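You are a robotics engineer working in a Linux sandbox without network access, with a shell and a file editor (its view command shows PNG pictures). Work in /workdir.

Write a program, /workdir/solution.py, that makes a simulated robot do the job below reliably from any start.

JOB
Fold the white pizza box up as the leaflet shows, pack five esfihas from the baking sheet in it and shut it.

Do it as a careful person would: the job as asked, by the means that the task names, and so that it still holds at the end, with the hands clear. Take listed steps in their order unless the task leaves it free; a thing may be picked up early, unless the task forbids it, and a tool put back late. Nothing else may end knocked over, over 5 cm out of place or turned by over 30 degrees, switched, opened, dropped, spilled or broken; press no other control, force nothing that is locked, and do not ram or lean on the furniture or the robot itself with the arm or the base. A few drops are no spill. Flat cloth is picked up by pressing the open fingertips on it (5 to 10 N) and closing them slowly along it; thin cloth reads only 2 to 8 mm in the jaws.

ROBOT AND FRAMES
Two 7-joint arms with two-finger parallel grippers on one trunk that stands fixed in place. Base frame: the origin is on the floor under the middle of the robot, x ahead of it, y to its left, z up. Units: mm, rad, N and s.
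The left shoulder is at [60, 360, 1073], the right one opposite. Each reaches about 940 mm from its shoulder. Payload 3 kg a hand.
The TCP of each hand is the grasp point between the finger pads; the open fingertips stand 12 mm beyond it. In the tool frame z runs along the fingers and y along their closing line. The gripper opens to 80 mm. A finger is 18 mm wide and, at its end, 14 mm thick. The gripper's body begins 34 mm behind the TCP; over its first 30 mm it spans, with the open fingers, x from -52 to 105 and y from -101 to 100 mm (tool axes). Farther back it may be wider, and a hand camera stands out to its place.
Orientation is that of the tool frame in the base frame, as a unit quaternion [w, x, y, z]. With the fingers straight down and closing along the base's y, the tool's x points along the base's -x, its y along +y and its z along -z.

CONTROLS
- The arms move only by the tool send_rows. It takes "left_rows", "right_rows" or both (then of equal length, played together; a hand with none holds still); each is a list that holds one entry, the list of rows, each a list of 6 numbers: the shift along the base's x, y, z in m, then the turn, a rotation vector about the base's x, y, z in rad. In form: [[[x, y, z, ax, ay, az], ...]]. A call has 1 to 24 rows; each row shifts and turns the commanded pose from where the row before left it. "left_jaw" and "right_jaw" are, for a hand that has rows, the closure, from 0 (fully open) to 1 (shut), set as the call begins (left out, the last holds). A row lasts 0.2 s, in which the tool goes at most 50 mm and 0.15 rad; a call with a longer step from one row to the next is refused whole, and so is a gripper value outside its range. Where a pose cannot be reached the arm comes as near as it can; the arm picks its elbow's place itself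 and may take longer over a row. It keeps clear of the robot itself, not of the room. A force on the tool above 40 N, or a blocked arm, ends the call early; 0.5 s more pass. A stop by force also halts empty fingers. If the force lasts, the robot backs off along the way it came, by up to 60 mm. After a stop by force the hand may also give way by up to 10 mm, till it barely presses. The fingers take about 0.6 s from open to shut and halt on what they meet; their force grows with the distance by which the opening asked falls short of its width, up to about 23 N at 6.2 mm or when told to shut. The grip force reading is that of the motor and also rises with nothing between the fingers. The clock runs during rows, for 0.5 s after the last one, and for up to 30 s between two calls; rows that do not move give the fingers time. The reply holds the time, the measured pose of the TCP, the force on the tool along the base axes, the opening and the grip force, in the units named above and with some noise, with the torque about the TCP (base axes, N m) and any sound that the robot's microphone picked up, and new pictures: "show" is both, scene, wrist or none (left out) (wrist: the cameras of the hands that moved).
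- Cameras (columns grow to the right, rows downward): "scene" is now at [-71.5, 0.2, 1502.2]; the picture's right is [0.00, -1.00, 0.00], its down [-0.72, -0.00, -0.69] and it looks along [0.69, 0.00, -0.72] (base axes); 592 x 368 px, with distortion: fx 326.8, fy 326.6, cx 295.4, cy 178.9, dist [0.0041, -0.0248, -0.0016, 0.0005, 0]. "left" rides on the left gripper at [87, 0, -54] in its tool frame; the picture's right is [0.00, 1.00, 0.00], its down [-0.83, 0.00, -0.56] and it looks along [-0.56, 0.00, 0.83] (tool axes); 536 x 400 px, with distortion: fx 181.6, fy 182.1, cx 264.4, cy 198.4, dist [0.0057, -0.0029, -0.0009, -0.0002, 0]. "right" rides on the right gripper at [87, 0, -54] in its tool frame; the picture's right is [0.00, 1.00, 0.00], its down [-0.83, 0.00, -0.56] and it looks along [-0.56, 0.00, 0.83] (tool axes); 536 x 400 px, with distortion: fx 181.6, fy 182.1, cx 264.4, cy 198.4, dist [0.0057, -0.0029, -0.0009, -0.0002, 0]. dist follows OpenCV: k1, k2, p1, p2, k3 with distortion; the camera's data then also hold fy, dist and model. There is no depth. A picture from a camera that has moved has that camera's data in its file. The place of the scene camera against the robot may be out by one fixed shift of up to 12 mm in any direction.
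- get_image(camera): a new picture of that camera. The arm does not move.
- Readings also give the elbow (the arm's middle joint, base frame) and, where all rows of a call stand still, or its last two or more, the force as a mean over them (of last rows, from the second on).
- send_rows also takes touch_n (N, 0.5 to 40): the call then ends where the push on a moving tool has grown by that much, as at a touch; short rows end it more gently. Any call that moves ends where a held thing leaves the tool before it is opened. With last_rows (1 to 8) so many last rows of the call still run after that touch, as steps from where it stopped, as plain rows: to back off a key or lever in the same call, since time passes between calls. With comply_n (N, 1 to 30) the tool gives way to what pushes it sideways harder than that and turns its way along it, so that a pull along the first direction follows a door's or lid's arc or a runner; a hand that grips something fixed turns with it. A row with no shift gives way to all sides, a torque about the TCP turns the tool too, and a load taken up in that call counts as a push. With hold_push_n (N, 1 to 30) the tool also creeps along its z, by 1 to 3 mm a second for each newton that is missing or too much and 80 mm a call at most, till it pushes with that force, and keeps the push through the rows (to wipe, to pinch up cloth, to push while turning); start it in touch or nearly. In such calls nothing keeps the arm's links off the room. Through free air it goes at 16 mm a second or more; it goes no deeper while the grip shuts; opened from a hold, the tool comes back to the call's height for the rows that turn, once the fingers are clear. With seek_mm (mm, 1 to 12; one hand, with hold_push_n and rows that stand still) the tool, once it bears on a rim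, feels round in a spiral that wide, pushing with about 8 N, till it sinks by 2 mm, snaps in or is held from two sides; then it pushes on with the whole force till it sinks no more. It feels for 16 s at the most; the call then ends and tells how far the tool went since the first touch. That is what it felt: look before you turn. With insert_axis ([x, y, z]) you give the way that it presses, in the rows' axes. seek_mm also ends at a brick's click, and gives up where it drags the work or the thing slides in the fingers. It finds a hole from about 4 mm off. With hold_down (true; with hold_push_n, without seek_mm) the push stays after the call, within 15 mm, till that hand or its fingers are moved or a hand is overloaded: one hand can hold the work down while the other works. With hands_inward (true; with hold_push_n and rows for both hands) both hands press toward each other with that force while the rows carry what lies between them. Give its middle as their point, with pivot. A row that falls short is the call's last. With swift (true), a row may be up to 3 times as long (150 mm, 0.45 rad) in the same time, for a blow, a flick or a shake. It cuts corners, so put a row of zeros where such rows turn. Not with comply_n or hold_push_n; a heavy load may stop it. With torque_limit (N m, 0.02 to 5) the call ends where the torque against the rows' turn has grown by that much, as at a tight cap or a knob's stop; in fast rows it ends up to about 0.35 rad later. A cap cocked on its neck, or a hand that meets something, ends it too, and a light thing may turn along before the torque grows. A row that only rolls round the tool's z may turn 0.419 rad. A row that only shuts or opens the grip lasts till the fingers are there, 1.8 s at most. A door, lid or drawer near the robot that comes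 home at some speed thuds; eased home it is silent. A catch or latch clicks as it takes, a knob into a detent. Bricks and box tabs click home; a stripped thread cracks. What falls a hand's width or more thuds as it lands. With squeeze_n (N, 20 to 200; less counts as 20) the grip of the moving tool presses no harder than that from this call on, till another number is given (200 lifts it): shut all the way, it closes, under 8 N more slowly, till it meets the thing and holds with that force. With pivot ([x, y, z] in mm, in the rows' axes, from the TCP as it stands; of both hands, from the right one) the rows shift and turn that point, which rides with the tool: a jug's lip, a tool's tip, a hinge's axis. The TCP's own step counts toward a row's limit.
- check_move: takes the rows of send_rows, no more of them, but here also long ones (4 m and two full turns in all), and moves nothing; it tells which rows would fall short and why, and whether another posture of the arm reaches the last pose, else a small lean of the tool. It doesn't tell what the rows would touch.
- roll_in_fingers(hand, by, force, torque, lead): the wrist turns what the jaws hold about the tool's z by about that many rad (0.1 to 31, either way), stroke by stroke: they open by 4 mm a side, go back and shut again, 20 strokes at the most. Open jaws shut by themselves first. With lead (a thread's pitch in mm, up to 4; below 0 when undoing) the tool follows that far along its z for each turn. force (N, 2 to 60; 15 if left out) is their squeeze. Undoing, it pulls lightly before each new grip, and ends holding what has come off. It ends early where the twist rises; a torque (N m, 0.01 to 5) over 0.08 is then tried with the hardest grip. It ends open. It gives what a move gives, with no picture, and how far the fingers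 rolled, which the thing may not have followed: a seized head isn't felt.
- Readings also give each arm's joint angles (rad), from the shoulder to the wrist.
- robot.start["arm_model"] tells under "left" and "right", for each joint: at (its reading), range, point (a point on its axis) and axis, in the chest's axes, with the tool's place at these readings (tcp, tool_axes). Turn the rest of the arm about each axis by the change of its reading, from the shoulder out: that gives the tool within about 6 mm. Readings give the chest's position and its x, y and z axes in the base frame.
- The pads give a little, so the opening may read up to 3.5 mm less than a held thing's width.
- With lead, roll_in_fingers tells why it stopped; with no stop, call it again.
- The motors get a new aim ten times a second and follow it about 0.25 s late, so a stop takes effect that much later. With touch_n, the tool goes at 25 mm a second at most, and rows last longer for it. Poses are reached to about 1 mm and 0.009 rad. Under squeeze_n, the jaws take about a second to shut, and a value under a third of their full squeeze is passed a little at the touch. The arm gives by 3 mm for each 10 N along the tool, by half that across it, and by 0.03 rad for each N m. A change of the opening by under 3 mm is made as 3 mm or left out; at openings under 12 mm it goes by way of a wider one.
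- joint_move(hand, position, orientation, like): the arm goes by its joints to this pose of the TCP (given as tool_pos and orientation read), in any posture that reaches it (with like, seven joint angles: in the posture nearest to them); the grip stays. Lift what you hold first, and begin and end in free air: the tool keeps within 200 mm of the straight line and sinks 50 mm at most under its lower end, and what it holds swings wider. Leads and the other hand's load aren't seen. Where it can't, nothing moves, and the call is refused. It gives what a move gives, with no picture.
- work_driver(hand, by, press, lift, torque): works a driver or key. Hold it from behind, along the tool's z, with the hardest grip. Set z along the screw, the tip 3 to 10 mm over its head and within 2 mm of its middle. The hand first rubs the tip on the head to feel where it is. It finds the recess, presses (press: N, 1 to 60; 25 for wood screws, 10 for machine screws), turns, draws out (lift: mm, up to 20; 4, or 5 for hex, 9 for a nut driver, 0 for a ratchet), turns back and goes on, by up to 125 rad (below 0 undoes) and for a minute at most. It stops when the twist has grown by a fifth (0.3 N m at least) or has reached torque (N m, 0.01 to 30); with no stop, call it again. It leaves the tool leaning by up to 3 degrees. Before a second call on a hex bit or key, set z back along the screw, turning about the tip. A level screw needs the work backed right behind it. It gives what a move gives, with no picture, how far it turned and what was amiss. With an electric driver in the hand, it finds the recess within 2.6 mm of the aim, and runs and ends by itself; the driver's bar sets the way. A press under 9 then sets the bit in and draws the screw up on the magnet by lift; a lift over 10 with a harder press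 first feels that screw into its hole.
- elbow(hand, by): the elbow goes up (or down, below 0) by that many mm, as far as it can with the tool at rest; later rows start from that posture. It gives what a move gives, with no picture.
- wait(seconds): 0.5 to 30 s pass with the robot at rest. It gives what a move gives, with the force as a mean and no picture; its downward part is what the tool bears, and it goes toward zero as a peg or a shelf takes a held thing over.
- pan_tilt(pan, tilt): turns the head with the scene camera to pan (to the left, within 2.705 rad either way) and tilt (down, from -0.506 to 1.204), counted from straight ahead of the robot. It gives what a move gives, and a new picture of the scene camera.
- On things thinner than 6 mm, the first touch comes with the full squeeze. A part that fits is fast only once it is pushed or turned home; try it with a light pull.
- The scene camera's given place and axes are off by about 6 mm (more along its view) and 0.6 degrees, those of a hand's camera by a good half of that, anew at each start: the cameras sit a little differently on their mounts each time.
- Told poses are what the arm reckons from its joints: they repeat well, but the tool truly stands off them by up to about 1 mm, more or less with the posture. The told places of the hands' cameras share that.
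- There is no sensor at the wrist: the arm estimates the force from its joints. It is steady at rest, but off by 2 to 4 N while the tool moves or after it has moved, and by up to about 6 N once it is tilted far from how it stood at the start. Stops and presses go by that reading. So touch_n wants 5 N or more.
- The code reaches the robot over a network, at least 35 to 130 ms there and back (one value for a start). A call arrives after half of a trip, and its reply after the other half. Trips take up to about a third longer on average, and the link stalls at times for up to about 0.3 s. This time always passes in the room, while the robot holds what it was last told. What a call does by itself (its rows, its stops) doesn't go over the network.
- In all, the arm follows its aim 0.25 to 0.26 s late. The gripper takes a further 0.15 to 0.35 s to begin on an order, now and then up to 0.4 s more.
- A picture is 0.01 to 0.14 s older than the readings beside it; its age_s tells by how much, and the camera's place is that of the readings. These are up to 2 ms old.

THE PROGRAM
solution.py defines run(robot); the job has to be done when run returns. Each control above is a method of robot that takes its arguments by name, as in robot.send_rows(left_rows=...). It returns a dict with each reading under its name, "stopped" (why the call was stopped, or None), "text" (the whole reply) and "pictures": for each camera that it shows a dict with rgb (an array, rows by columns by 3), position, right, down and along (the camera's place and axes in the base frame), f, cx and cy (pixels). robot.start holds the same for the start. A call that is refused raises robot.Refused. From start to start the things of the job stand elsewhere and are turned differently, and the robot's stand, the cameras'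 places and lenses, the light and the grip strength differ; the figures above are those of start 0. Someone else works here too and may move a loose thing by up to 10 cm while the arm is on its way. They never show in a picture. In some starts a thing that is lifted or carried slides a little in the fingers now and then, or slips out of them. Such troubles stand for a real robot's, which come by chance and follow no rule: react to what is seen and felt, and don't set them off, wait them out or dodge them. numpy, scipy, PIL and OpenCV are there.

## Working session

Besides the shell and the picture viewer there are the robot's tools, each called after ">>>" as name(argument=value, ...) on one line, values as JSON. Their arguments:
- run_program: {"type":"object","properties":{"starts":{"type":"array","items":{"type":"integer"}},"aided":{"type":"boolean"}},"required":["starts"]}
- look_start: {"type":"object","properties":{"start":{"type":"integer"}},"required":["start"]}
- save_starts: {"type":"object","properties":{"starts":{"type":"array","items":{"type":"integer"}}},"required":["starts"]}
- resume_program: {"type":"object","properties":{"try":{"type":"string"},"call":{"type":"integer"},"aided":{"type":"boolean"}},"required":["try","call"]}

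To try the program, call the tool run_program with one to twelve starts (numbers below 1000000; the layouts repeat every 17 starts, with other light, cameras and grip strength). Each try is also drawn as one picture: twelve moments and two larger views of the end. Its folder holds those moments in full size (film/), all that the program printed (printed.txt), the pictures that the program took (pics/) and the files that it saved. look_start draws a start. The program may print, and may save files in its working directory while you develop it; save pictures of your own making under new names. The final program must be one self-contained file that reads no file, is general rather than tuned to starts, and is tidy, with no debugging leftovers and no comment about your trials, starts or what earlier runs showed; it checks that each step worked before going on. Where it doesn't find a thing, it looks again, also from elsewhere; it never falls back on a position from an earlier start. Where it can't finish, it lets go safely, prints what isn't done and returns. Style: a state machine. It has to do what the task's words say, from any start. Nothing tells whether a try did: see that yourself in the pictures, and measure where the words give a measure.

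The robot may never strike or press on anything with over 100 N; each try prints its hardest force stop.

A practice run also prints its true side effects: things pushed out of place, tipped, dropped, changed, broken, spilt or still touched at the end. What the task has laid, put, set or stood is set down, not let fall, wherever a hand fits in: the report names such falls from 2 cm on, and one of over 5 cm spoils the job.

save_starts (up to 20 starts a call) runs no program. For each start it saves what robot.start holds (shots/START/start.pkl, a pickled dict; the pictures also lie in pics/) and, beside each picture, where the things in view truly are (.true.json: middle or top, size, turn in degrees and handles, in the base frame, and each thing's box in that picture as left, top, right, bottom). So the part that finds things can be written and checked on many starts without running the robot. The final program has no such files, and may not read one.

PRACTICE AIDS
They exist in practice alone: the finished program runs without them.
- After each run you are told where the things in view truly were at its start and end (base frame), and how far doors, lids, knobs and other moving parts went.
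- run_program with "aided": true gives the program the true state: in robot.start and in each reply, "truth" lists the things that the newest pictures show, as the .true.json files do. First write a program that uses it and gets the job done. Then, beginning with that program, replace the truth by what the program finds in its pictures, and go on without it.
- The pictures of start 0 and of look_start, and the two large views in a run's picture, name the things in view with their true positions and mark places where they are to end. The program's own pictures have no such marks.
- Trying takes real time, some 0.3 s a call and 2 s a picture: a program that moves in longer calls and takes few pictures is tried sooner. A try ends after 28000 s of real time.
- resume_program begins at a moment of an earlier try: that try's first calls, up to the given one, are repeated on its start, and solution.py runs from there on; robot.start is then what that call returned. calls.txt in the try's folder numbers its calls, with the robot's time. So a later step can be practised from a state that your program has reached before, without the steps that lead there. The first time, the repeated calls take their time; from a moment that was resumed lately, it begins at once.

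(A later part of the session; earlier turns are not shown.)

```bash
cd /workdir && wc -l src/*.py && grep -n "def \|^class " src/e_job.py src/d_arms.py
```

```text
   95 src/a_geom.py
  149 src/b_model.py
  409 src/c_vision.py
  195 src/d_arms.py
 1045 src/e_job.py
  106 src/z_dev.py
 1999 total
src/e_job.py:11:def heel_on(box, hand, height):
src/e_job.py:17:def side_grip(box, hand, angle, depth):
src/e_job.py:24:def side_finger(box, hand, inward, up):
src/e_job.py:30:def front_grip(box, height=15):
src/e_job.py:35:def pitched(box, angle):
src/e_job.py:39:def behind(radius, angle):
src/e_job.py:44:def backhand(box, point):
src/e_job.py:49:def flap_grip(box, lid_angle, angle, back=0):
src/e_job.py:55:def wing_grip(lid, sign, angle, back=0):
src/e_job.py:63:def shoehorn(box, y, z, lean):
src/e_job.py:69:def astride_lid(box, lean):
src/e_job.py:114:def away_from(points, others):
src/e_job.py:118:class Job:
src/e_job.py:121:    def __init__(self, robot):
src/e_job.py:131:    def run(self, state='survey'):
src/e_job.py:150:    def frame(self):
src/e_job.py:153:    def expect(self, frame=None, angles=None):
src/e_job.py:160:    def look(self, *creases, doubts=PLACE, reach=130, or_else=None):
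src/e_job.py:169:        def better(box, guess, reach, swing):
src/e_job.py:191:    def require(self, name, low, high=125):
src/e_job.py:195:    def hover(self, hand, point, heading, lean_x=0, lean_y=0):
src/e_job.py:202:    def watch_far(self):
src/e_job.py:205:    def watch_front(self):
src/e_job.py:208:    def watch_lid(self):
src/e_job.py:211:    def view_table(self, dx=0, dy=0):
src/e_job.py:217:    def find_esfihas(self, views, box):
src/e_job.py:222:    def map_table(self, views, box):
src/e_job.py:235:    def free_place(self, x, yaw, outline, lowest, start=None):
src/e_job.py:237:        def room(frame):
src/e_job.py:247:    def from_edge(self, distance):
src/e_job.py:250:    def work_place(self):
src/e_job.py:256:    def home_place(self, yaw=0, nearest=560):
src/e_job.py:262:    def take_side(self, hand, y, height):
src/e_job.py:271:    def close_on(self, hand, thinnest=1.5, thickest=12):
src/e_job.py:276:    def check_grip(self, hand, thinnest=1.5, thickest=7):
src/e_job.py:280:    def press(self, hand):
src/e_job.py:286:    def ease(self, lift=12):
src/e_job.py:294:    def let_go(self, hand, gap=40, away=None):
src/e_job.py:302:    def back_off(self):
src/e_job.py:317:    def hold_near(self):
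src/e_job.py:322:    def hold_far(self):
src/e_job.py:332:    def hold_front(self):
src/e_job.py:341:    def slide_to(self, goal):
src/e_job.py:351:    def hold_at(self, goal):
src/e_job.py:359:    def turn_to_work(self):
src/e_job.py:372:    def regroup(self):
src/e_job.py:395:    def survey(self):
src/e_job.py:408:    def overhang(self):
src/e_job.py:420:        def heels(frames, heights):
src/e_job.py:424:        def felt(hand):
src/e_job.py:453:    def calibrate(self):
src/e_job.py:455:        def watch(swing):
src/e_job.py:475:    def near_side(self):
src/e_job.py:495:    def tidy_towel(self):
src/e_job.py:519:    def put_back(self):
src/e_job.py:530:    def far_side(self):
src/e_job.py:552:        def both(*stages):
src/e_job.py:571:    def fold_ear(self, hand, end):
src/e_job.py:577:        def finger(swept, off=0, up=0):
src/e_job.py:591:    def far_ears(self):
src/e_job.py:603:    def push_near_side_over(self):
src/e_job.py:607:        def finger(angle):
src/e_job.py:625:    def near_ears(self):
src/e_job.py:648:    def front_wall(self):
src/e_job.py:654:        def finger(y, z, lean):
src/e_job.py:657:        def under(angle, inset, lean):
src/e_job.py:681:    def roll_over(self):
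src/e_job.py:687:        def sweeping(y, z, tilt, side_x):
src/e_job.py:691:        def swivelling(heading, tilt, y, z):
src/e_job.py:711:    def lock_tabs(self):
src/e_job.py:716:        def astride(gap, z, tilt):
src/e_job.py:719:        def pinch(*stages, **options):
src/e_job.py:725:        def height():
src/e_job.py:748:    def raise_back_wall(self, length):
src/e_job.py:756:        def lid_end(tilt, angle):
src/e_job.py:759:        def push(*stages, step):
src/e_job.py:783:    def back_wall(self):
src/e_job.py:788:    def twist_wing(self, side, sign):
src/e_job.py:792:        def twist(*angles):
src/e_job.py:810:    def far_wing(self):
src/e_job.py:815:    def near_wing(self):
src/e_job.py:820:    def flap(self):
src/e_job.py:838:    def iron_wing(self, side, sign):
src/e_job.py:846:        def finger(gap, lean, z, share=0, x=-62):
src/e_job.py:873:    def iron_far_wing(self):
src/e_job.py:877:    def iron_near_wing(self):
src/e_job.py:881:    def raise_lid(self):
src/e_job.py:885:    def finger_room(self, middle, heading, others):
src/e_job.py:895:    def grip_heading(self, middle, others):
src/e_job.py:902:        def worth(heading):
src/e_job.py:909:    def over(self, middle, heading, height):
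src/e_job.py:913:    def pick_esfiha(self, middle, others):
src/e_job.py:939:    def carry_esfiha(self, middle, heading, spot, others):
src/e_job.py:957:    def look_in_box(self):
src/e_job.py:967:    def look_at_sheet(self):
src/e_job.py:984:    def pack(self):
src/e_job.py:1012:    def shut_lid(self):
src/e_job.py:1044:def run(robot):
src/d_arms.py:12:class Setback(Exception):
src/d_arms.py:16:class Shortfall(Setback):
src/d_arms.py:20:class Slip(Setback):
src/d_arms.py:24:def even_rows(shift, swing, count):
src/d_arms.py:30:class Arms:
src/d_arms.py:33:    def __init__(self, robot):
src/d_arms.py:38:    def pose(self, hand):
src/d_arms.py:43:    def fingertips(self, hand):
src/d_arms.py:46:    def force(self, hand):
src/d_arms.py:49:    def gap(self, hand):
src/d_arms.py:52:    def squeeze(self, hand):
src/d_arms.py:55:    def holds(self, hand):
src/d_arms.py:58:    def wound_up(self, hand):
src/d_arms.py:63:    def sync(self, *hands):
src/d_arms.py:68:    def send(self, rows, gaps, options):
src/d_arms.py:89:    def move(self, ways, gaps=None, step=45, twist=8, **options):
src/d_arms.py:114:    def go(self, hand, *poses, gap=None, **options):
src/d_arms.py:117:    def shift(self, hand, shift, **options):
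src/d_arms.py:120:    def withdraw(self, hand, distance, way=None):
src/d_arms.py:124:    def stay(self, hand, rows, gap=None, **options):
src/d_arms.py:127:    def shut(self, hand):
src/d_arms.py:130:    def open(self, hand, gap):
src/d_arms.py:134:    def way_to(self, hand, pose, height):
src/d_arms.py:148:    def unwind(self, hand, pose, height):
src/d_arms.py:160:    def travel(self, goals, height, gaps=None):
src/d_arms.py:162:        def approach():
src/d_arms.py:177:    def blockers(self, camera):
src/d_arms.py:192:    def views(self, *cameras):
```

```bash
cd /workdir && sed -n 1,570p src/e_job.py
```

```text
# ---------------------------------------------------------------------------------------------
# Poses of the hands on the box

SIDE = {RIGHT: 'near', LEFT: 'far'}
AXIS = CARD / 2
HEEL = {hand: vec(0, 100 * sign, -43) for hand, sign in SIGN.items()}
HEEL_SINK = 2.9


def heel_on(box, hand, height):
    """A hand that leans out so far that the heel of its body bears on the flat blank."""
    spot = (-50, -135) if hand == RIGHT else (-45, 310)
    return box.tip((*spot, height), hand_down(180, lean_y=38 * SIGN[hand]), HEEL[hand])


def side_grip(box, hand, angle, depth):
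    """A hand on its side wall at that angle, the fingertips `depth` from the crease."""
    sign = SIGN[hand]
    return box.tip((sign * (HALF_X + depth * cosd(angle)), 0, AXIS + depth * sind(angle)),
                   hand_down(90 * sign, sign * (90 - angle)))


def side_finger(box, hand, inward, up):
    """Shut fingers outside their side wall, their inner edge so far in and up from the crease."""
    sign = SIGN[hand]
    return box.tip((sign * (HALF_X + 9 - inward), -35, AXIS + up), hand_down(90 - 90 * sign))


def front_grip(box, height=15):
    """The right hand astride the double front wall."""
    return box.tip((-57, -98.3, height), hand_down(180))


def pitched(box, angle):
    return box.turned((0, -103, 0), X, angle)


def behind(radius, angle):
    """A point at that distance and elevation from the back wall's crease."""
    return vec(0, HALF_Y + radius * cosd(angle), AXIS + radius * sind(angle))


def backhand(box, point):
    """The open left hand, leaning back, with the back of its front finger at the point."""
    return box.tip(point, hand_down(180, lean_y=48), (0, -FULL_GAP / 2 - FINGER, 12))


def flap_grip(box, lid_angle, angle, back=0):
    """The left hand on the flap, with the lid at one elevation and the flap at another."""
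    point = behind(WALL + LID_LENGTH, lid_angle) + (14 + back) * vec(0, cosd(angle), sind(angle))
    return box.tip(point, hand_down(180, lean_y=90 - angle))


def wing_grip(lid, sign, angle, back=0):
    """The left hand on a wing that stands at that angle; `lid` is the frame of the lid's panel."""
    out = vec(sign * cosd(angle), 0, sind(angle))
    z_axis, x_axis = -cosd(20) * out - sind(20) * Y, cosd(20) * Y - sind(20) * out
    return lid.tip(vec(sign * LID_HALF, 253, AXIS) + 14 * out - back * z_axis,
                   np.c_[x_axis, np.cross(z_axis, x_axis), z_axis])


def shoehorn(box, y, z, lean):
    """The right hand before the box, its fingertips' foremost corner at y, the lowest at z."""
    ahead, below = 6 * cosd(lean) + 3 - 3 * sind(lean), 6 * sind(lean) + 3 - 3 * cosd(lean)
    return box.tip((0, y - ahead, z + below), hand_down(270, lean_y=-lean))


def astride_lid(box, lean):
    """The open left hand with one finger behind the back wall and the other on the lid."""
    return box.tip((0, 104, 28), hand_down(180, lean_y=lean), (0, FULL_GAP / 2, 12))


# ---------------------------------------------------------------------------------------------
# The job

ESFIHAS = 5
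USUAL_TABLE = 740
BLANK = edge_points(symmetric([(91, -191), (138, -151), (138, 367)]), 10)[0]
TRAY = edge_points([(-115, -135), (115, -135), (115, 110), (-115, 110)], 10)[0]
WALLS = edge_points(rectangle(HALF_X, HALF_Y), 10)[0]
LOCKED = {'front wall': 89, 'wall top': 81, 'inner wall': 99, 'near side': 88, 'far side': 88,
          'near front ear': 90, 'far front ear': 90}
SPOTS = [(44, 46), (-44, 46), (0, 2), (44, -42), (-44, -42)]

# For each state: what is still to do there, and the creases that it may have left half bent.
LID = ('back wall', 'lid')
STEPS = {
    'survey': ('finding the things', ()),
    'overhang': ('the sides', ()),
    'calibrate': ('the sides', ()),
    'near_side': ('the sides', ('near side',)),
    'tidy_towel': ('the far side', ('near side',)),
    'put_back': ('the far side', ('near side',)),
    'far_side': ('the far side', ('near side', 'far side')),
    'far_ears': ('the ears', ('far side', 'near side', 'far front ear', 'far back ear')),
    'near_ears': ('the near ears', ('far side', 'near side', 'near front ear', 'near back ear')),
    'front_wall': ('the front wall', ('far side', 'near side', 'front wall')),
    'roll_over': ('the wall top', ('far side', 'near side', 'front wall')),
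    'lock_tabs': ('the tabs', ('far side', 'near side', 'front wall')),
    'back_wall': ('the back wall', LID),
    'far_wing': ('the wings', (*LID, 'far wing')),
    'near_wing': ('the near wing', (*LID, 'near wing')),
    'flap': ('the flap', (*LID, 'flap')),
    'iron_far_wing': ('the wings', LID),
    'iron_near_wing': ('the near wing', LID),
    'raise_lid': ('the back wall', LID),
    'pack': ('the packing', ()),
    'shut_lid': ('the shutting', LID),
}
MOST_VISITS = {'overhang': 14, 'calibrate': 8, 'pack': 20, 'regroup': 24}


def away_from(points, others):
    return [point for point in points if all(np.linalg.norm(point - at) > 14 for at in others)]


class Job:
    """A state machine: each state does one step, checks it, and returns the next state."""

    def __init__(self, robot):
        self.arms = Arms(robot)
        self.box = {'x': 650, 'y': 200, 'z': USUAL_TABLE, 'yaw': 0, 'pitch': 0, 'roll': 0,
                    **dict.fromkeys(CREASES, 0)}
        self.table = USUAL_TABLE
        self.edge = self.sheet = self.towel = self.first_look = self.views = None
        self.calibrated, self.locked, self.packed, self.snags = False, {}, 0, []
        self.holder, self.pressing, self.rest = None, False, {}
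        self.visits, self.step = Counter(), None

    def run(self, state='survey'):
        while state not in ('done', 'stuck'):
            self.visits[state] += 1
            if state != 'regroup':
                self.step = state
            try:
                too_often = self.visits[state] > MOST_VISITS.get(state, 5)
                state = 'stuck' if too_often else getattr(self, state)()
            except Setback as setback:
                print(f'{state}: {setback}')
                self.back_off()
                state = 'regroup' if self.calibrated else 'survey'
        if state == 'stuck':
            self.back_off()
            print(f'Not done: {STEPS[self.step][0]}, and all that comes after.')

    # ----- Seeing

    @property
    def frame(self):
        return Frame.level(self.box['x'], self.box['y'], self.table, self.box['yaw'])

    def expect(self, frame=None, angles=None):
        """Notes where the box and its panels ought to be by now."""
        if frame is not None:
            self.box.update(x=frame.origin[0], y=frame.origin[1], z=frame.origin[2], yaw=frame.yaw,
                            pitch=0, roll=0)
        self.box.update(angles or {})

    def look(self, *creases, doubts=PLACE, reach=130, or_else=None):
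        """Finds the box anew, and measures those creases. Tells how far off it was expected.

        `or_else` gives other angles that the panels may well have.
        """
        views = self.arms.views(*[hand for hand in SHOULDER if hand != self.holder])
        free = [name for name in BIG_PANELS if name not in self.locked]
        doubts = {**{name: 6 for name in free if self.box[name] > 3}, **doubts}

        def better(box, guess, reach, swing):
            return max(box, search_box(guess, views, reach, swing, doubts),
                       key=lambda fit: merit(fit, views))

        box = search_box(self.box, views, 16, 5, doubts)
        if or_else:
            box = better(box, {**self.box, **or_else}, 16, 5)
        if agreement(box, views) < 0.45:
            views += self.arms.views('scene')
        if agreement(box, views) < 0.45 or not self.holder:
            box = better(box, self.box, reach, reach / 4)
        for name in creases:
            box = scan_crease(box, views, name)
        if creases:
            doubts.update({name: 6 for name in creases if name in BIG_PANELS})
            box = fit_box(box, views, doubts, reach=2.5)
        self.views = views
        if agreement(box, views) < 0.33:
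            raise Setback('the box is not seen where it should be')
        before, self.box = self.frame, box
        return self.frame.apart(before, TRAY)

    def require(self, name, low, high=125):
        if not low <= self.box[name] <= high:
            raise Setback(f'the {name} stands at {self.box[name]:.0f} degrees')

    def hover(self, hand, point, heading, lean_x=0, lean_y=0):
        """Takes a free hand to, or near, a place over the box from which its camera can look on."""
        goal = self.frame.tip(point, hand_down(heading, lean_x, lean_y))
        if goal.apart(self.arms.pose(hand), 100 * np.eye(3)) > 10:
            with suppress(Shortfall):
                self.arms.travel({hand: goal}, self.table + point[2], {hand: FULL_GAP})

    def watch_far(self):
        self.hover(LEFT, (90, -30, 160), 0, lean_x=10)

    def watch_front(self):
        self.hover(RIGHT, (-65, -50, 150), 180, lean_x=-10)

    def watch_lid(self):
        self.hover(LEFT, (20, 190, 260), 180, lean_x=15)

    def view_table(self, dx=0, dy=0):
        self.arms.travel({hand: Frame((550 + dx, y + dy, self.table + 320), hand_down(180, 12))
                          for hand, y in ((LEFT, 300), (RIGHT, -120))}, self.table + 250,
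                         dict.fromkeys(SHOULDER, FULL_GAP))
        return self.arms.views('scene', LEFT, RIGHT)

    def find_esfihas(self, views, box):
        x = self.edge.origin[0]
        return find_esfihas(views, box, self.table + SHEET_FLOOR,
                            np.arange(x - 12, x + 480, 3.0), np.arange(-480, 480, 3.0))

    def map_table(self, views, box):
        """Finds the table's edge, the baking sheet, and the towel if that lies on the blank."""
        self.edge = find_table_edge(views, box, self.table)
        esfihas = self.find_esfihas(views, box)
        if len(esfihas) < ESFIHAS:
            return False
        self.sheet = find_sheet(views, self.table, np.median(esfihas, axis=0))
        checks = find_checks(views[1], self.sheet)
        middle = BOX.frames(box)['base'].sub((0, 88, 0))
        touches = np.sum(beyond(checks, middle, (138, 279)) < 25) > 10 + 0.05 * len(checks)
        self.towel = checks.mean(axis=0) if touches else None
        return True

    def free_place(self, x, yaw, outline, lowest, start=None):
        """The first place at that x, from y = lowest on, that keeps the box off the sheet."""
        def room(frame):
            return beyond(frame.world(outline), self.sheet, SHEET_HALF).min()

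        for y in np.arange(lowest, lowest + 200, 5):
            goal = Frame.level(x, y, self.table, yaw + self.edge.yaw)
            way = [start.towards(goal, share) for share in np.linspace(0.1, 1, 10)] if start else []
            if room(goal) >= 18 and all(room(frame) >= min(18, room(start) - 1) for frame in way):
                break
        return goal

    def from_edge(self, distance):
        return self.edge.world((distance, 220 - self.edge.origin[1], 0))[0]

    def work_place(self):
        """Where both hands reach all round the front of the blank."""
        x = max(538, self.from_edge(110))
        place = self.free_place(x, 45, BLANK, 220, self.frame)
        return place if place.origin[1] < 242 else self.free_place(x, 39, BLANK, 220, self.frame)

    def home_place(self, yaw=0, nearest=560):
        """Where the left hand reaches all round the lid."""
        return self.free_place(max(nearest, self.from_edge(125)), yaw, TRAY, 200)

    # ----- Holding

    def take_side(self, hand, y, height):
        """Grips a side wall that has been folded up, and draws it upright."""
        box, sign, upright = self.frame, SIGN[hand], hand_down(90 * SIGN[hand])
        self.arms.travel({hand: box.tip((112 * sign, y, 90), upright)}, self.table + 100,
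                         {hand: 52})
        self.arms.go(hand, box.tip((112 * sign, y, height + 6.5), upright))
        self.arms.go(hand, box.tip((HALF_X * sign, y, height), upright))
        self.close_on(hand)

    def close_on(self, hand, thinnest=1.5, thickest=12):
        """Shuts the hand on card, which may at first lie aslant between the pads."""
        self.arms.shut(hand)
        self.check_grip(hand, thinnest, thickest)

    def check_grip(self, hand, thinnest=1.5, thickest=7):
        if not thinnest <= self.arms.gap(hand) <= thickest:
            raise Setback(f'the {hand} hand does not hold the card')

    def press(self, hand):
        """The hand presses the box on the table by the wall that it grips, and goes on doing so."""
        self.arms.shift(hand, -3 * Z, step=4)
        self.arms.stay(hand, 6, hold_push_n=20, hold_down=True)
        self.holder, self.pressing = hand, True

    def ease(self, lift=12):
        """Ends the holding hand's press, in which it has crept down by an unknown way."""
        if self.pressing:
            self.pressing = False
            with suppress(Shortfall):
                self.arms.shift(self.holder, lift * Z)
            self.arms.sync(self.holder)

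    def let_go(self, hand, gap=40, away=None):
        """Opens the hand and takes it away, straight back unless another way is given."""
        if hand == self.holder:
            self.ease(8)
            self.holder = None
        self.arms.open(hand, gap)
        self.arms.withdraw(hand, 65, away)

    def back_off(self):
        """Sets down what is held, lets go of it, and draws back the hands that are down low."""
        arms = self.arms
        rest = {hand: poses for hand, poses in self.rest.items() if arms.holds(hand)}
        if rest:
            with suppress(Setback):
                arms.move(rest, step=20, twist=5)
        for hand in sorted(SHOULDER, key=lambda hand: hand == self.holder):
            with suppress(Setback):
                if hand == self.holder or 1.5 < arms.gap(hand) < 55:
                    self.let_go(hand, max(40, arms.gap(hand) + 8))
                elif arms.fingertips(hand)[2] < self.table + 140:
                    arms.withdraw(hand, 65)
        self.holder, self.pressing, self.rest = None, False, {}

    def hold_near(self):
        if self.holder != RIGHT:
            self.take_side(RIGHT, 0, 18)
            self.holder = RIGHT

    def hold_far(self):
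        if self.holder != LEFT:
            other = self.holder
            self.take_side(LEFT, 55, 5.5)
            self.press(LEFT)
            self.expect(angles={'far side': 88})
            if other:
                self.let_go(other, away=self.frame.axes @ vec(-45, -10, 50))
                self.expect(angles={'near side': 53})

    def hold_front(self):
        if self.holder != RIGHT:
            self.arms.travel({RIGHT: front_grip(self.frame, 75)}, self.table + 90, {RIGHT: 34})
            self.arms.go(RIGHT, front_grip(self.frame), step=20)
            self.close_on(RIGHT, 6, 12)
            if self.holder:
                self.let_go(self.holder)
            self.holder = RIGHT

    def slide_to(self, goal):
        """Slides the tray there by its front wall."""
        self.hold_front()
        self.watch_lid()
        self.ease()
        way = [self.frame.towards(goal, share).shifted(2 * Z) for share in (0, 0.33, 0.66, 1)]
        self.arms.go(RIGHT, *[front_grip(frame) for frame in way], front_grip(goal), step=20)
        self.check_grip(RIGHT, 6, 12)
        self.expect(goal)

    def hold_at(self, goal):
        """Holds the tray down at that place, and sees how its lid stands there."""
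        if self.holder != RIGHT or self.frame.apart(goal, WALLS) > 15:
            self.slide_to(goal)
            self.press(RIGHT)
            self.watch_lid()
            self.look(*LID)

    def turn_to_work(self):
        """Slides the blank to the work place by its near side."""
        self.hold_near()
        start, goal = self.frame, self.work_place()
        self.arms.go(RIGHT, *[side_grip(start.towards(goal, share).shifted(z * Z), RIGHT, 78, 17)
                              for share, z in ((0, 2), (0.5, 2), (1, 2), (1, 0.5))],
                     step=15, twist=5)
        self.expect(goal, {'near side': 78})
        self.watch_far()
        self.look('far side')

    # ----- States

    def regroup(self):
        """After a setback: finds the box and measures its creases, then takes the step up again."""
        shift = 70 * turn(Z, 130 * self.visits['regroup']) @ X
        x, y = np.clip(self.frame.origin[:2], (500, 120), (620, 330)) + shift[:2] * (0.4, 1)
        with suppress(Shortfall):
            self.arms.travel({LEFT: Frame((x, y + 210, self.table + 290), hand_down(180, 10, 12)),
                              RIGHT: Frame((x, y - 220, self.table + 230), hand_down(200, 0, -12))},
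                             self.table + 200, dict.fromkeys(SHOULDER, FULL_GAP))
        self.box.update(z=self.table, pitch=0, roll=0)
        self.look(*STEPS[self.step][1], reach=200)
        if self.step in ('near_side', 'far_side'):
            if self.box['near side'] < 35:
                return 'overhang'
            return 'tidy_towel' if self.box['far side'] < 35 else 'far_ears'
        if self.step == 'lock_tabs' and self.arms.clicks >= 2 and self.box['front wall'] > 78:
            self.locked = LOCKED
            self.expect(angles=LOCKED)
            return 'back_wall'
        if self.step in ('near_ears', 'front_wall', 'roll_over', 'lock_tabs'):
            if self.frame.apart(self.work_place(), WALLS) > 25:
                self.turn_to_work()
        return 'roll_over' if self.step == 'lock_tabs' else self.step

    def survey(self):
        """Finds the blank, the table's edge and the esfihas."""
        for shift in ((0, 0), (-60, 120), (60, -100)):
            self.arms.mounts.clear()
            views = self.view_table(*shift)
            box = align_cameras(search_box(self.box, views[:1], 270, 90, PLACE), views)
            if box:
                self.box = box
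                if self.map_table(views, box):
                    self.first_look = self.first_look or (views, dict(box))
                    return 'overhang'
        raise Setback('the blank and the esfihas were not all found')

    def overhang(self):
        """Drags the blank till its near side juts out over the table's edge.

        The first drag creeps, so that a towel which lies against the blank stays where it is.
        """
        arms, box = self.arms, self.frame
        goal = self.free_place(self.from_edge(90), 0, BLANK, 220, box)
        off = goal.local(box.origin)
        if (self.calibrated and -14 < off[0] < 7 and -12 < off[1] < 30
                and abs(wrapped(box.yaw - goal.yaw)) < 8):
            return 'near_side'

        def heels(frames, heights):
            return {hand: [heel_on(frame, hand, heights[hand]) for frame in frames]
                    for hand in SHOULDER}

        def felt(hand):
            return arms.pose(hand).world(HEEL[hand])[2]

        arms.travel({hand: heel_on(box, hand, 100) for hand in SHOULDER}, self.table + 130,
                    dict.fromkeys(SHOULDER, 0))
        if self.look() > 25:
            return 'overhang'
        box = self.frame
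        arms.move(heels([box], dict.fromkeys(SHOULDER, 25)))
        arms.sync(*SHOULDER)
        wanted = {hand: arms.force(hand)[2] + 7 for hand in SHOULDER}
        if arms.go(RIGHT, heel_on(box, RIGHT, -15), step=4, touch_n=6):
            raise Setback('the table was not felt')
        heights = dict.fromkeys(SHOULDER, felt(RIGHT) - self.table - 2)
        for _ in range(5):
            arms.move(heels([box], heights), step=6)
            missing = {hand: wanted[hand] - arms.force(hand)[2] for hand in SHOULDER}
            if max(map(abs, missing.values())) < 2:
                break
            heights = {hand: heights[hand] - np.clip(missing[hand] / 3, -3, 3) for hand in SHOULDER}
        table = np.mean([felt(hand) for hand in SHOULDER]) - HEEL_SINK - CARD
        overshoot = min(0.4, 4 / goal.apart(box, BLANK))
        way = [box.towards(goal, share) for share in np.linspace(0, 1 + overshoot, 5)]
        arms.move(heels(way[1:], heights), step=7 if self.calibrated else 0.5)
        arms.move({hand: [heel_on(way[-1], hand, z) for z in (20, 100)] for hand in SHOULDER})
        self.table = table
        self.expect(Frame.level(*goal.origin[:2], table, goal.yaw))
        return 'calibrate'

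    def calibrate(self):
        """Finds the dragged blank; the first time, also how the cameras sit on their mounts."""
        def watch(swing):
            box, x = Frame(self.frame.origin, np.eye(3)), 50 * cosd(swing)
            self.arms.travel({LEFT: box.tip((x, 190, 210), hand_down(180 - swing, 0, 10)),
                              RIGHT: box.tip((x, -110, 190), hand_down(180 + swing, 0, -10))},
                             self.table + 150, dict.fromkeys(SHOULDER, FULL_GAP))

        watch(90 if self.calibrated else 0)
        self.look()
        if not self.calibrated:
            views = self.views[:2]
            for swing in (180, 90):
                watch(swing)
                views += self.arms.views(LEFT, RIGHT)
            box = align_cameras(self.box, views + self.arms.views('scene'))
            if not box:
                raise Setback('the pictures of the blank do not agree')
            self.box, self.views, self.calibrated = box, views, True
            self.map_table(*self.first_look)
        return 'overhang'

    def near_side(self):
        """Step 2, first half: grips the side that juts out and folds it up."""
        arms = self.arms
        arms.go(RIGHT, side_grip(self.frame, RIGHT, 60, 112), side_grip(self.frame, RIGHT, 35, 67),
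                gap=72)
        arms.sync(RIGHT)
        if self.look() > 8:
            arms.go(RIGHT, side_grip(self.frame, RIGHT, 70, 170))
            return 'overhang'
        arms.go(RIGHT, side_grip(self.frame, RIGHT, 35, 12), step=25)
        self.close_on(RIGHT)
        self.holder = RIGHT
        back = self.frame.sub((25, 0, 0))
        for angles in ((50, 75, 42), (80, 108), (80, 55)):
            arms.go(RIGHT, *[side_grip(back.shifted(3 * Z), RIGHT, angle, 17) for angle in angles],
                    step=20, twist=7)
        self.check_grip(RIGHT)
        self.expect(back, {'near side': 55})
        return 'tidy_towel'

    def tidy_towel(self):
        """If the towel has come along with the blank, draws it gently back to its place."""
        arms = self.arms
        if self.towel is None:
            return 'far_side'
        arms.travel({LEFT: Frame((600, 330, self.table + 290), hand_down(180, 8))},
                    self.table + 200, {LEFT: FULL_GAP})
        checks = find_checks(*arms.views(LEFT), self.sheet)
        if len(checks) < 20 or np.linalg.norm(self.towel - checks.mean(axis=0)) < 45:
            return 'far_side'
        if self.visits['tidy_towel'] > 2:
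            return 'put_back'
        self.hold_near()
        start, end = (Frame((x, y, self.table + 24), hand_down(0, -30))
                      for x, y, _ in (checks.mean(axis=0), self.towel))
        arms.travel({LEFT: start.shifted(80 * Z)}, self.table + 150, {LEFT: 70})
        arms.go(LEFT, start, step=15)
        arms.shut(LEFT)
        arms.go(LEFT, start.shifted(12 * Z), end.shifted(12 * Z), step=4, touch_n=7)
        arms.open(LEFT, 70)
        arms.shift(LEFT, vec(-20, 0, 100), step=25)
        self.look()
        return 'tidy_towel'

    def put_back(self):
        """The towel will not come off without force, so the blank takes it back to its place."""
        print('The towel is caught on the card.')
        self.hold_near()
        first = self.first_look[1]
        start, goal = self.frame, Frame.level(first['x'], first['y'], self.table, first['yaw'])
        way = [start.towards(goal, share).shifted(4 * Z) for share in np.linspace(0, 1, 4)]
        with suppress(Setback):
            self.arms.go(RIGHT, *[side_grip(box, RIGHT, 55, 17) for box in way], step=8, twist=3)
        return 'stuck'

    def far_side(self):
        """Step 2, second half: lifts the blank by its near side, to grip and fold the far one."""
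        arms = self.arms
        self.hold_near()
        work = self.free_place(max(538, self.from_edge(92)), 24, BLANK, 220)
        lifted, air = self.frame.shifted(80 * Z), work.shifted(80 * Z)
        self.rest = {RIGHT: [side_grip(work.shifted(2 * Z), RIGHT, 52, 17)]}
        arms.travel({LEFT: side_grip(air.sub((50, 0, 0)), LEFT, 75, 130)}, self.table + 220,
                    {LEFT: FULL_GAP})
        arms.go(RIGHT, side_grip(self.frame.shifted(3 * Z), RIGHT, 55, 17),
                side_grip(self.frame.shifted(25 * Z), RIGHT, 44, 17),
                *[side_grip(lifted.towards(air, share), RIGHT, angle, 17)
                  for share, angle in ((0, 38), (0.33, 34), (0.66, 30), (1, 30))], step=25)
        self.check_grip(RIGHT)
        self.expect(air, {'near side': 30})
        self.look(doubts={**PLACE, 'z': 10, 'pitch': 4, 'roll': 5, 'back wall': 3})
        held = BOX.frames(self.box)['base']
        arms.go(LEFT, side_grip(held, LEFT, 42, 62))
        arms.go(LEFT, side_grip(held, LEFT, 42, 12), step=25)
        self.close_on(LEFT)
        below = self.frame

        def both(*stages):
            return {LEFT: [side_grip(below.shifted(z * Z), LEFT, far, 15) for z, far, _ in stages],
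                    RIGHT: [side_grip(work.shifted(z * Z), RIGHT, near, 17)
                            for z, _, near in stages]}

        self.rest = both((1, 62, 54))
        if arms.gap(LEFT) > 4.5:
            arms.move(both((70, 60, 32), (70, 80, 34), (70, 45, 32)), step=20, twist=7)
        arms.move(both((60, 50, 32), (30, 65, 35), (3, 80, 36)), step=20, twist=7)
        with suppress(Shortfall):
            arms.move(both((3, 100, 34), (3, 118, 34)), step=20, twist=7)
        arms.move(both((3, 90, 42), (1, 62, 54)), step=20, twist=7)
        self.rest = {}
        self.let_go(LEFT)
        self.expect(below, {'near side': 54, 'far side': 56, 'back wall': 0})
        self.turn_to_work()
        self.require('far side', 35)
        return 'far_ears'
```

```bash
cd /workdir && sed -n 745,885p src/e_job.py; cat src/d_arms.py
```

```text
        self.expect(angles=LOCKED)
        return 'back_wall'

    def raise_back_wall(self, length):
        """Tips the tray to get a finger under the lid, and pushes the back wall past upright."""
        self.hold_at(self.home_place())
        if self.box['back wall'] >= 18:
            return
        arms, box = self.arms, self.frame
        back, up = vec(0, cosd(42), sind(42)), vec(0, -sind(42), cosd(42))

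        def lid_end(tilt, angle):
            return box.local(pitched(box, tilt).world(behind(length, angle)))

        def push(*stages, step):
            arms.go(LEFT, *[backhand(box, behind(*stage)) for stage in stages], step=step)

        arms.travel({LEFT: backhand(box, lid_end(25, -4) + 40 * back - 25 * up)}, self.table + 200,
                    {LEFT: FULL_GAP})
        self.ease()
        self.rest = {RIGHT: [front_grip(box)]}
        arms.go(RIGHT, front_grip(pitched(box, 25)), twist=4.5)
        arms.go(LEFT, backhand(box, lid_end(25, -4) - 25 * back - 25 * up), step=25)
        stages = ((19, 6), (13, 16), (6, 27), (0, 37))
        arms.move({RIGHT: [front_grip(pitched(box, tilt)) for tilt, _ in stages],
                   LEFT: [backhand(box, lid_end(*stage) - 25 * back) for stage in stages]},
                  step=20, twist=4.5)
        self.rest = {}
        self.press(RIGHT)
        reach = length - 26
        push((reach, 50), (reach, 65), (reach, 80), (reach, 93), (170, 93), (115, 94), step=30)
        push((112, 102), (110, 109), step=10)
        push((115, 98), (reach, 95), (reach, 80), (reach, 65), (reach, 48), (300, 42), step=35)
        self.expect(angles={'back wall': 31, 'lid': 9})
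        self.watch_lid()
        self.look(*LID)
        self.require('back wall', 18, 60)

    def back_wall(self):
        """Step 7."""
        self.raise_back_wall(263)
        return 'far_wing'

    def twist_wing(self, side, sign):
        """Step 8: grips a wing from the side and twists it in."""
        arms, lid = self.arms, BOX.frames(self.box)['lid']

        def twist(*angles):
            arms.go(LEFT, *[wing_grip(lid, sign, angle) for angle in angles])

        arms.travel({LEFT: wing_grip(lid, sign, 80, 130)}, self.table + 250, {LEFT: 76})
        arms.go(LEFT, wing_grip(lid, sign, 35, 60))
        arms.go(LEFT, wing_grip(lid, sign, 35), step=25)
        self.close_on(LEFT)
        if arms.gap(LEFT) > 4.5:
            twist(55, 75, 42)
        twist(60, 85, 105, 119, 95, 66)
        self.check_grip(LEFT, 1.5, 12)
        arms.open(LEFT, 40)
        arms.go(LEFT, wing_grip(lid, sign, 66, 70), wing_grip(lid, sign, 85, 130))
        self.expect(angles={side + ' wing': 58})
        self.watch_lid()
        self.look(*LID, side + ' wing')
        self.require(side + ' wing', 30)

    def far_wing(self):
        self.hold_at(self.home_place(30))
        self.twist_wing('far', 1)
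        return 'near_wing'

    def near_wing(self):
        self.hold_at(self.home_place(-33, 602))
        self.twist_wing('near', -1)
        return 'flap'

    def flap(self):
        """Step 8: twists the flap in. It has to stay springy, for that keeps the lid shut."""
        self.hold_at(self.home_place())
        arms, box = self.arms, self.frame
        rise = self.box['back wall'] + 0.82 * self.box['lid']
        arms.travel({LEFT: flap_grip(box, rise, rise, 70)}, self.table + 260, {LEFT: FULL_GAP})
        arms.go(LEFT, flap_grip(box, rise, rise), step=25)
        self.close_on(LEFT)
        arms.go(LEFT, *[flap_grip(box, *stage) for stage in
                        ((rise, rise + 30), (45, 110), (40, 135), (35, 155), (48, 112))], step=30)
        self.check_grip(LEFT, 1.5, 12)
        self.let_go(LEFT)
        self.expect(angles={'flap': 57})
        self.watch_lid()
        self.look(*LID, 'flap')
        self.require('flap', 30)
        return 'iron_far_wing'

    def iron_wing(self, side, sign):
        """Step 8: presses the lid on the table with one finger and lays a wing flat with the other.

        The wing then stands upright by itself, and slides in behind the side as the lid shuts.
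        """
        self.hold_at(self.home_place())
        arms, box, rise = self.arms, self.frame, self.box['back wall'] + self.box['lid']

        def finger(gap, lean, z, share=0, x=-62):
            crease = box.sub(behind(WALL + 100, rise * share) + vec(sign * LID_HALF, 0, AXIS),
                             turn(X, 0.4 * rise * share) @ turn(Z, 90 - 90 * sign))
            return crease.tip((x, 0, z), hand_down(180 + 90 * sign, -lean),
                              (0, sign * (gap / 2 + FINGER), 12))

        arms.travel({LEFT: finger(80, 10, 70, 1, -50)}, self.table + 130 + 3 * rise,
                    {LEFT: FULL_GAP})
        arms.go(LEFT, *[finger(80, 10, z, share, -50) for z, share in
                        ((8, 1), (8, 0.7), (8, 0.35), (3, 0))], step=25)
        arms.go(LEFT, finger(70, 10, 3), gap=70, step=8)
        unloaded = arms.force(LEFT)[2]
        arms.go(LEFT, finger(70, 10, -5), step=4)
        z = -5 - np.clip((19 + unloaded - arms.force(LEFT)[2]) / 2.7, -3, 5)
        self.expect(angles={'back wall': 0, 'lid': 0})
        for gap, lean in ((58, 13), (46, 18), (34, 24), (24, 24), (16, 20)):
            with suppress(Slip):
                arms.go(LEFT, finger(gap, lean, z), gap=gap, step=20)
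        with suppress(Slip):
            arms.go(LEFT, finger(16, 6, z + 2), twist=6)
        with suppress(Slip):
            arms.go(LEFT, finger(16, 6, 10), finger(16, 6, 80), step=20)
        self.expect(angles={side + ' wing': 92})
        self.hover(LEFT, (20, 220, 190), 180)
        self.look('back wall', side + ' wing')
        self.require(side + ' wing', 76)

    def iron_far_wing(self):
        self.iron_wing('far', 1)
        return 'iron_near_wing'

    def iron_near_wing(self):
        self.iron_wing('near', -1)
        return 'raise_lid'

    def raise_lid(self):
        self.raise_back_wall(233)
        return 'pack'

    def finger_room(self, middle, heading, others):

# ---------------------------------------------------------------------------------------------
# The arms

FINGER, FULL_GAP = 13.3, 80
SHOULDER = {LEFT: vec(60, 360, 1073), RIGHT: vec(60, -360, 1073)}
SIGN = {RIGHT: -1, LEFT: 1}
MID_HEADING = {LEFT: 126, RIGHT: 248}
ROW_GRAIN = vec(1e-4, 1e-4, 1e-4, 1e-3, 1e-3, 1e-3)


class Setback(Exception):
    """A step did not go as planned."""


class Shortfall(Setback):
    """An arm could not get to its aim."""


class Slip(Setback):
    """What a hand held has left its fingers."""


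def even_rows(shift, swing, count):
    """Rows that add up to the shift and the turn, although the robot rounds each of them."""
    marks = np.outer(np.linspace(0, 1, count + 1), np.r_[shift / 1000, swing])
    return np.diff(np.rint(marks / ROW_GRAIN) * ROW_GRAIN, axis=0).tolist()


class Arms:
    """Moves the hands through poses of their TCPs, and takes pictures."""

    def __init__(self, robot):
        self.robot, self.readings, self.mounts = robot, dict(robot.start), Counter()
        self.aim = {hand: self.pose(hand) for hand in SHOULDER}
        self.clicks = 0

    def pose(self, hand):
        w, x, y, z = self.readings[hand + '_orientation']
        axes = Rotation.from_quat([x, y, z, w]).as_matrix()
        return Frame(self.readings[hand + '_tool_pos'], axes)

    def fingertips(self, hand):
        return self.pose(hand).world((0, 0, 12))

    def force(self, hand):
        return vec(*self.readings[hand + '_ft_force'])

    def gap(self, hand):
        return self.readings[hand + '_finger_gap']

    def squeeze(self, hand):
        return self.readings[hand + '_gripper_force']

    def holds(self, hand):
        return self.gap(hand) > 1.5 and self.squeeze(hand) > 1.5

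    def wound_up(self, hand):
        """Whether the upper arm or the wrist has turned over, which cuts the arm's reach."""
        joints = np.abs(self.readings[hand + '_joint angles'])
        return joints[2] > 1.3 or joints[4] > 1.7

    def sync(self, *hands):
        """Takes the measured pose for the commanded one; true only of a hand in free air."""
        for hand in hands:
            self.aim[hand] = self.pose(hand)

    def send(self, rows, gaps, options):
        """One call of send_rows. Tells whether it ran to its end."""
        arguments = {hand + '_rows': [rows[hand]] for hand in rows}
        arguments.update({hand + '_jaw': 1 - gap / FULL_GAP
                          for hand, gap in gaps.items() if gap is not None})
        try:
            reply = self.robot.send_rows(**arguments, **options)
        except self.robot.Refused as refusal:
            raise Setback(f'a move was refused: {refusal}')
        self.readings.update(reply)
        self.clicks += sum(line.count('click') for line in reply['text'].split('\n')
                           if line.startswith('heard'))
        why = reply['stopped']
        if why:
            self.sync(*rows)
            if 'blocked' in why:
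                raise Shortfall(why)
            if 'touch_n' not in options and any(np.any(steps) for steps in rows.values()):
                raise Slip(why) if 'left the tool' in why else Setback(why)
        return not why

    def move(self, ways, gaps=None, step=45, twist=8, **options):
        """Leads each hand through its poses, by at most `step` mm and `twist` degrees a row."""
        rows = {hand: [] for hand in ways}
        for poses in zip(*ways.values()):
            legs = {hand: (pose.origin - self.aim[hand].origin,
                           rotation_vector(pose.axes @ self.aim[hand].axes.T))
                    for hand, pose in zip(ways, poses)}
            count = max(1, *[int(np.ceil(max(np.linalg.norm(shift) / step,
                                             np.degrees(np.linalg.norm(swing)) / twist)))
                             for shift, swing in legs.values()])
            for hand, (shift, swing) in legs.items():
                rows[hand] += even_rows(shift, swing, count)
            self.aim.update(zip(ways, poses))
        for first in range(0, len(next(iter(rows.values()))), 24):
            part = {hand: rows[hand][first:first + 24] for hand in rows}
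            if not self.send(part, gaps or {}, options):
                return False
        for hand in ways:
            pose, aim = self.pose(hand), self.aim[hand]
            if (np.linalg.norm(pose.origin - aim.origin) > 15
                    or np.linalg.norm(rotation_vector(pose.axes @ aim.axes.T)) > 0.12):
                self.sync(*ways)
                raise Shortfall(f'the {hand} hand fell short of its aim')
        return True

    def go(self, hand, *poses, gap=None, **options):
        return self.move({hand: poses}, {hand: gap}, **options)

    def shift(self, hand, shift, **options):
        return self.go(hand, self.aim[hand].shifted(shift), **options)

    def withdraw(self, hand, distance, way=None):
        self.shift(hand, distance * unit(-self.aim[hand].axes[:, 2] if way is None else way))
        self.sync(hand)

    def stay(self, hand, rows, gap=None, **options):
        self.send({hand: [[0] * 6] * rows}, {hand: gap}, options)

    def shut(self, hand):
        self.stay(hand, 5, gap=0)

    def open(self, hand, gap):
        self.stay(hand, 4, gap=gap)
        self.sync(hand)

    def way_to(self, hand, pose, height):
        """Poses that lead there at that height or more, the wrist turning the way that it can."""
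        start, end = (frame.shifted(Z * max(height - frame.origin[2], 0))
                      for frame in (self.aim[hand], pose))
        headings = []
        for frame in (start, end):
            matrix = frame.axes @ hand_down(MID_HEADING[hand]).T
            headings.append(np.degrees(np.arctan2(matrix[1, 0] - matrix[0, 1],
                                                  matrix[0, 0] + matrix[1, 1])))
        middle = start.towards(end, 0.5)
        if abs(headings[1] - headings[0]) > 120:
            middle.axes = hand_down(MID_HEADING[hand] + np.mean(headings))
        return [start, middle, end, pose]

    def unwind(self, hand, pose, height):
        """Brings an arm back to its plain posture, above that pose."""
        start, _, end, _ = self.way_to(hand, pose, height)
        self.go(hand, start)
        x, y, z, w = Rotation.from_matrix(end.axes).as_quat()
        reach = end.origin - SHOULDER[hand]
        plain = [-SIGN[hand] * np.arctan2(reach[1], reach[0]), 0.5, 0, 1.7, 0, 0.8, -0.8]
        with suppress(self.robot.Refused):
            self.readings.update(self.robot.joint_move(
                hand=hand, position=end.origin.tolist(), orientation=[w, x, y, z], like=plain))
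        self.sync(hand)

    def travel(self, goals, height, gaps=None):
        """Takes hands to their goals through free air, unwinding an arm where that is needed."""
        def approach():
            for hand in filter(self.wound_up, goals):
                self.unwind(hand, goals[hand], height + 50)
            self.move({hand: self.way_to(hand, goals[hand], height) for hand in goals}, gaps)
            self.sync(*goals)

        self.sync(*goals)
        try:
            approach()
        except Shortfall:
            if not any(map(self.wound_up, goals)):
                raise
        if any(map(self.wound_up, goals)):
            approach()

    def blockers(self, camera):
        """Balls (middle, radius) that fill the parts of the robot which may hide things."""
        rods = []
        for hand in SHOULDER:
            at, half = self.pose(hand).world, self.gap(hand) / 2
            rods += [(at((0, side * (half + 7), 3)), at((0, side * (half + 14), -34)), 15)
                     for side in (1, -1)]
            rods.append((at((0, -80, -66)), at((0, 80, -66)), 46))
            if hand != camera:
                wrist, elbow = at((0, 0, -215)), vec(*self.readings[hand + '_elbow'])
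                rods += [(at((0, 0, -100)), wrist, 60), (at((40, 0, -70)), at((90, 0, -60)), 28),
                         (wrist, elbow, 85), (elbow, SHOULDER[hand], 85)]
        return [(ball, radius) for start, end, radius in rods for ball in
                np.linspace(start, end, int(1.5 * np.linalg.norm(end - start) / radius) + 2)]

    def views(self, *cameras):
        return [View(camera, self.robot.get_image(camera=camera)['pictures'][camera], self.mounts,
                     self.blockers(camera)) for camera in cameras]
```

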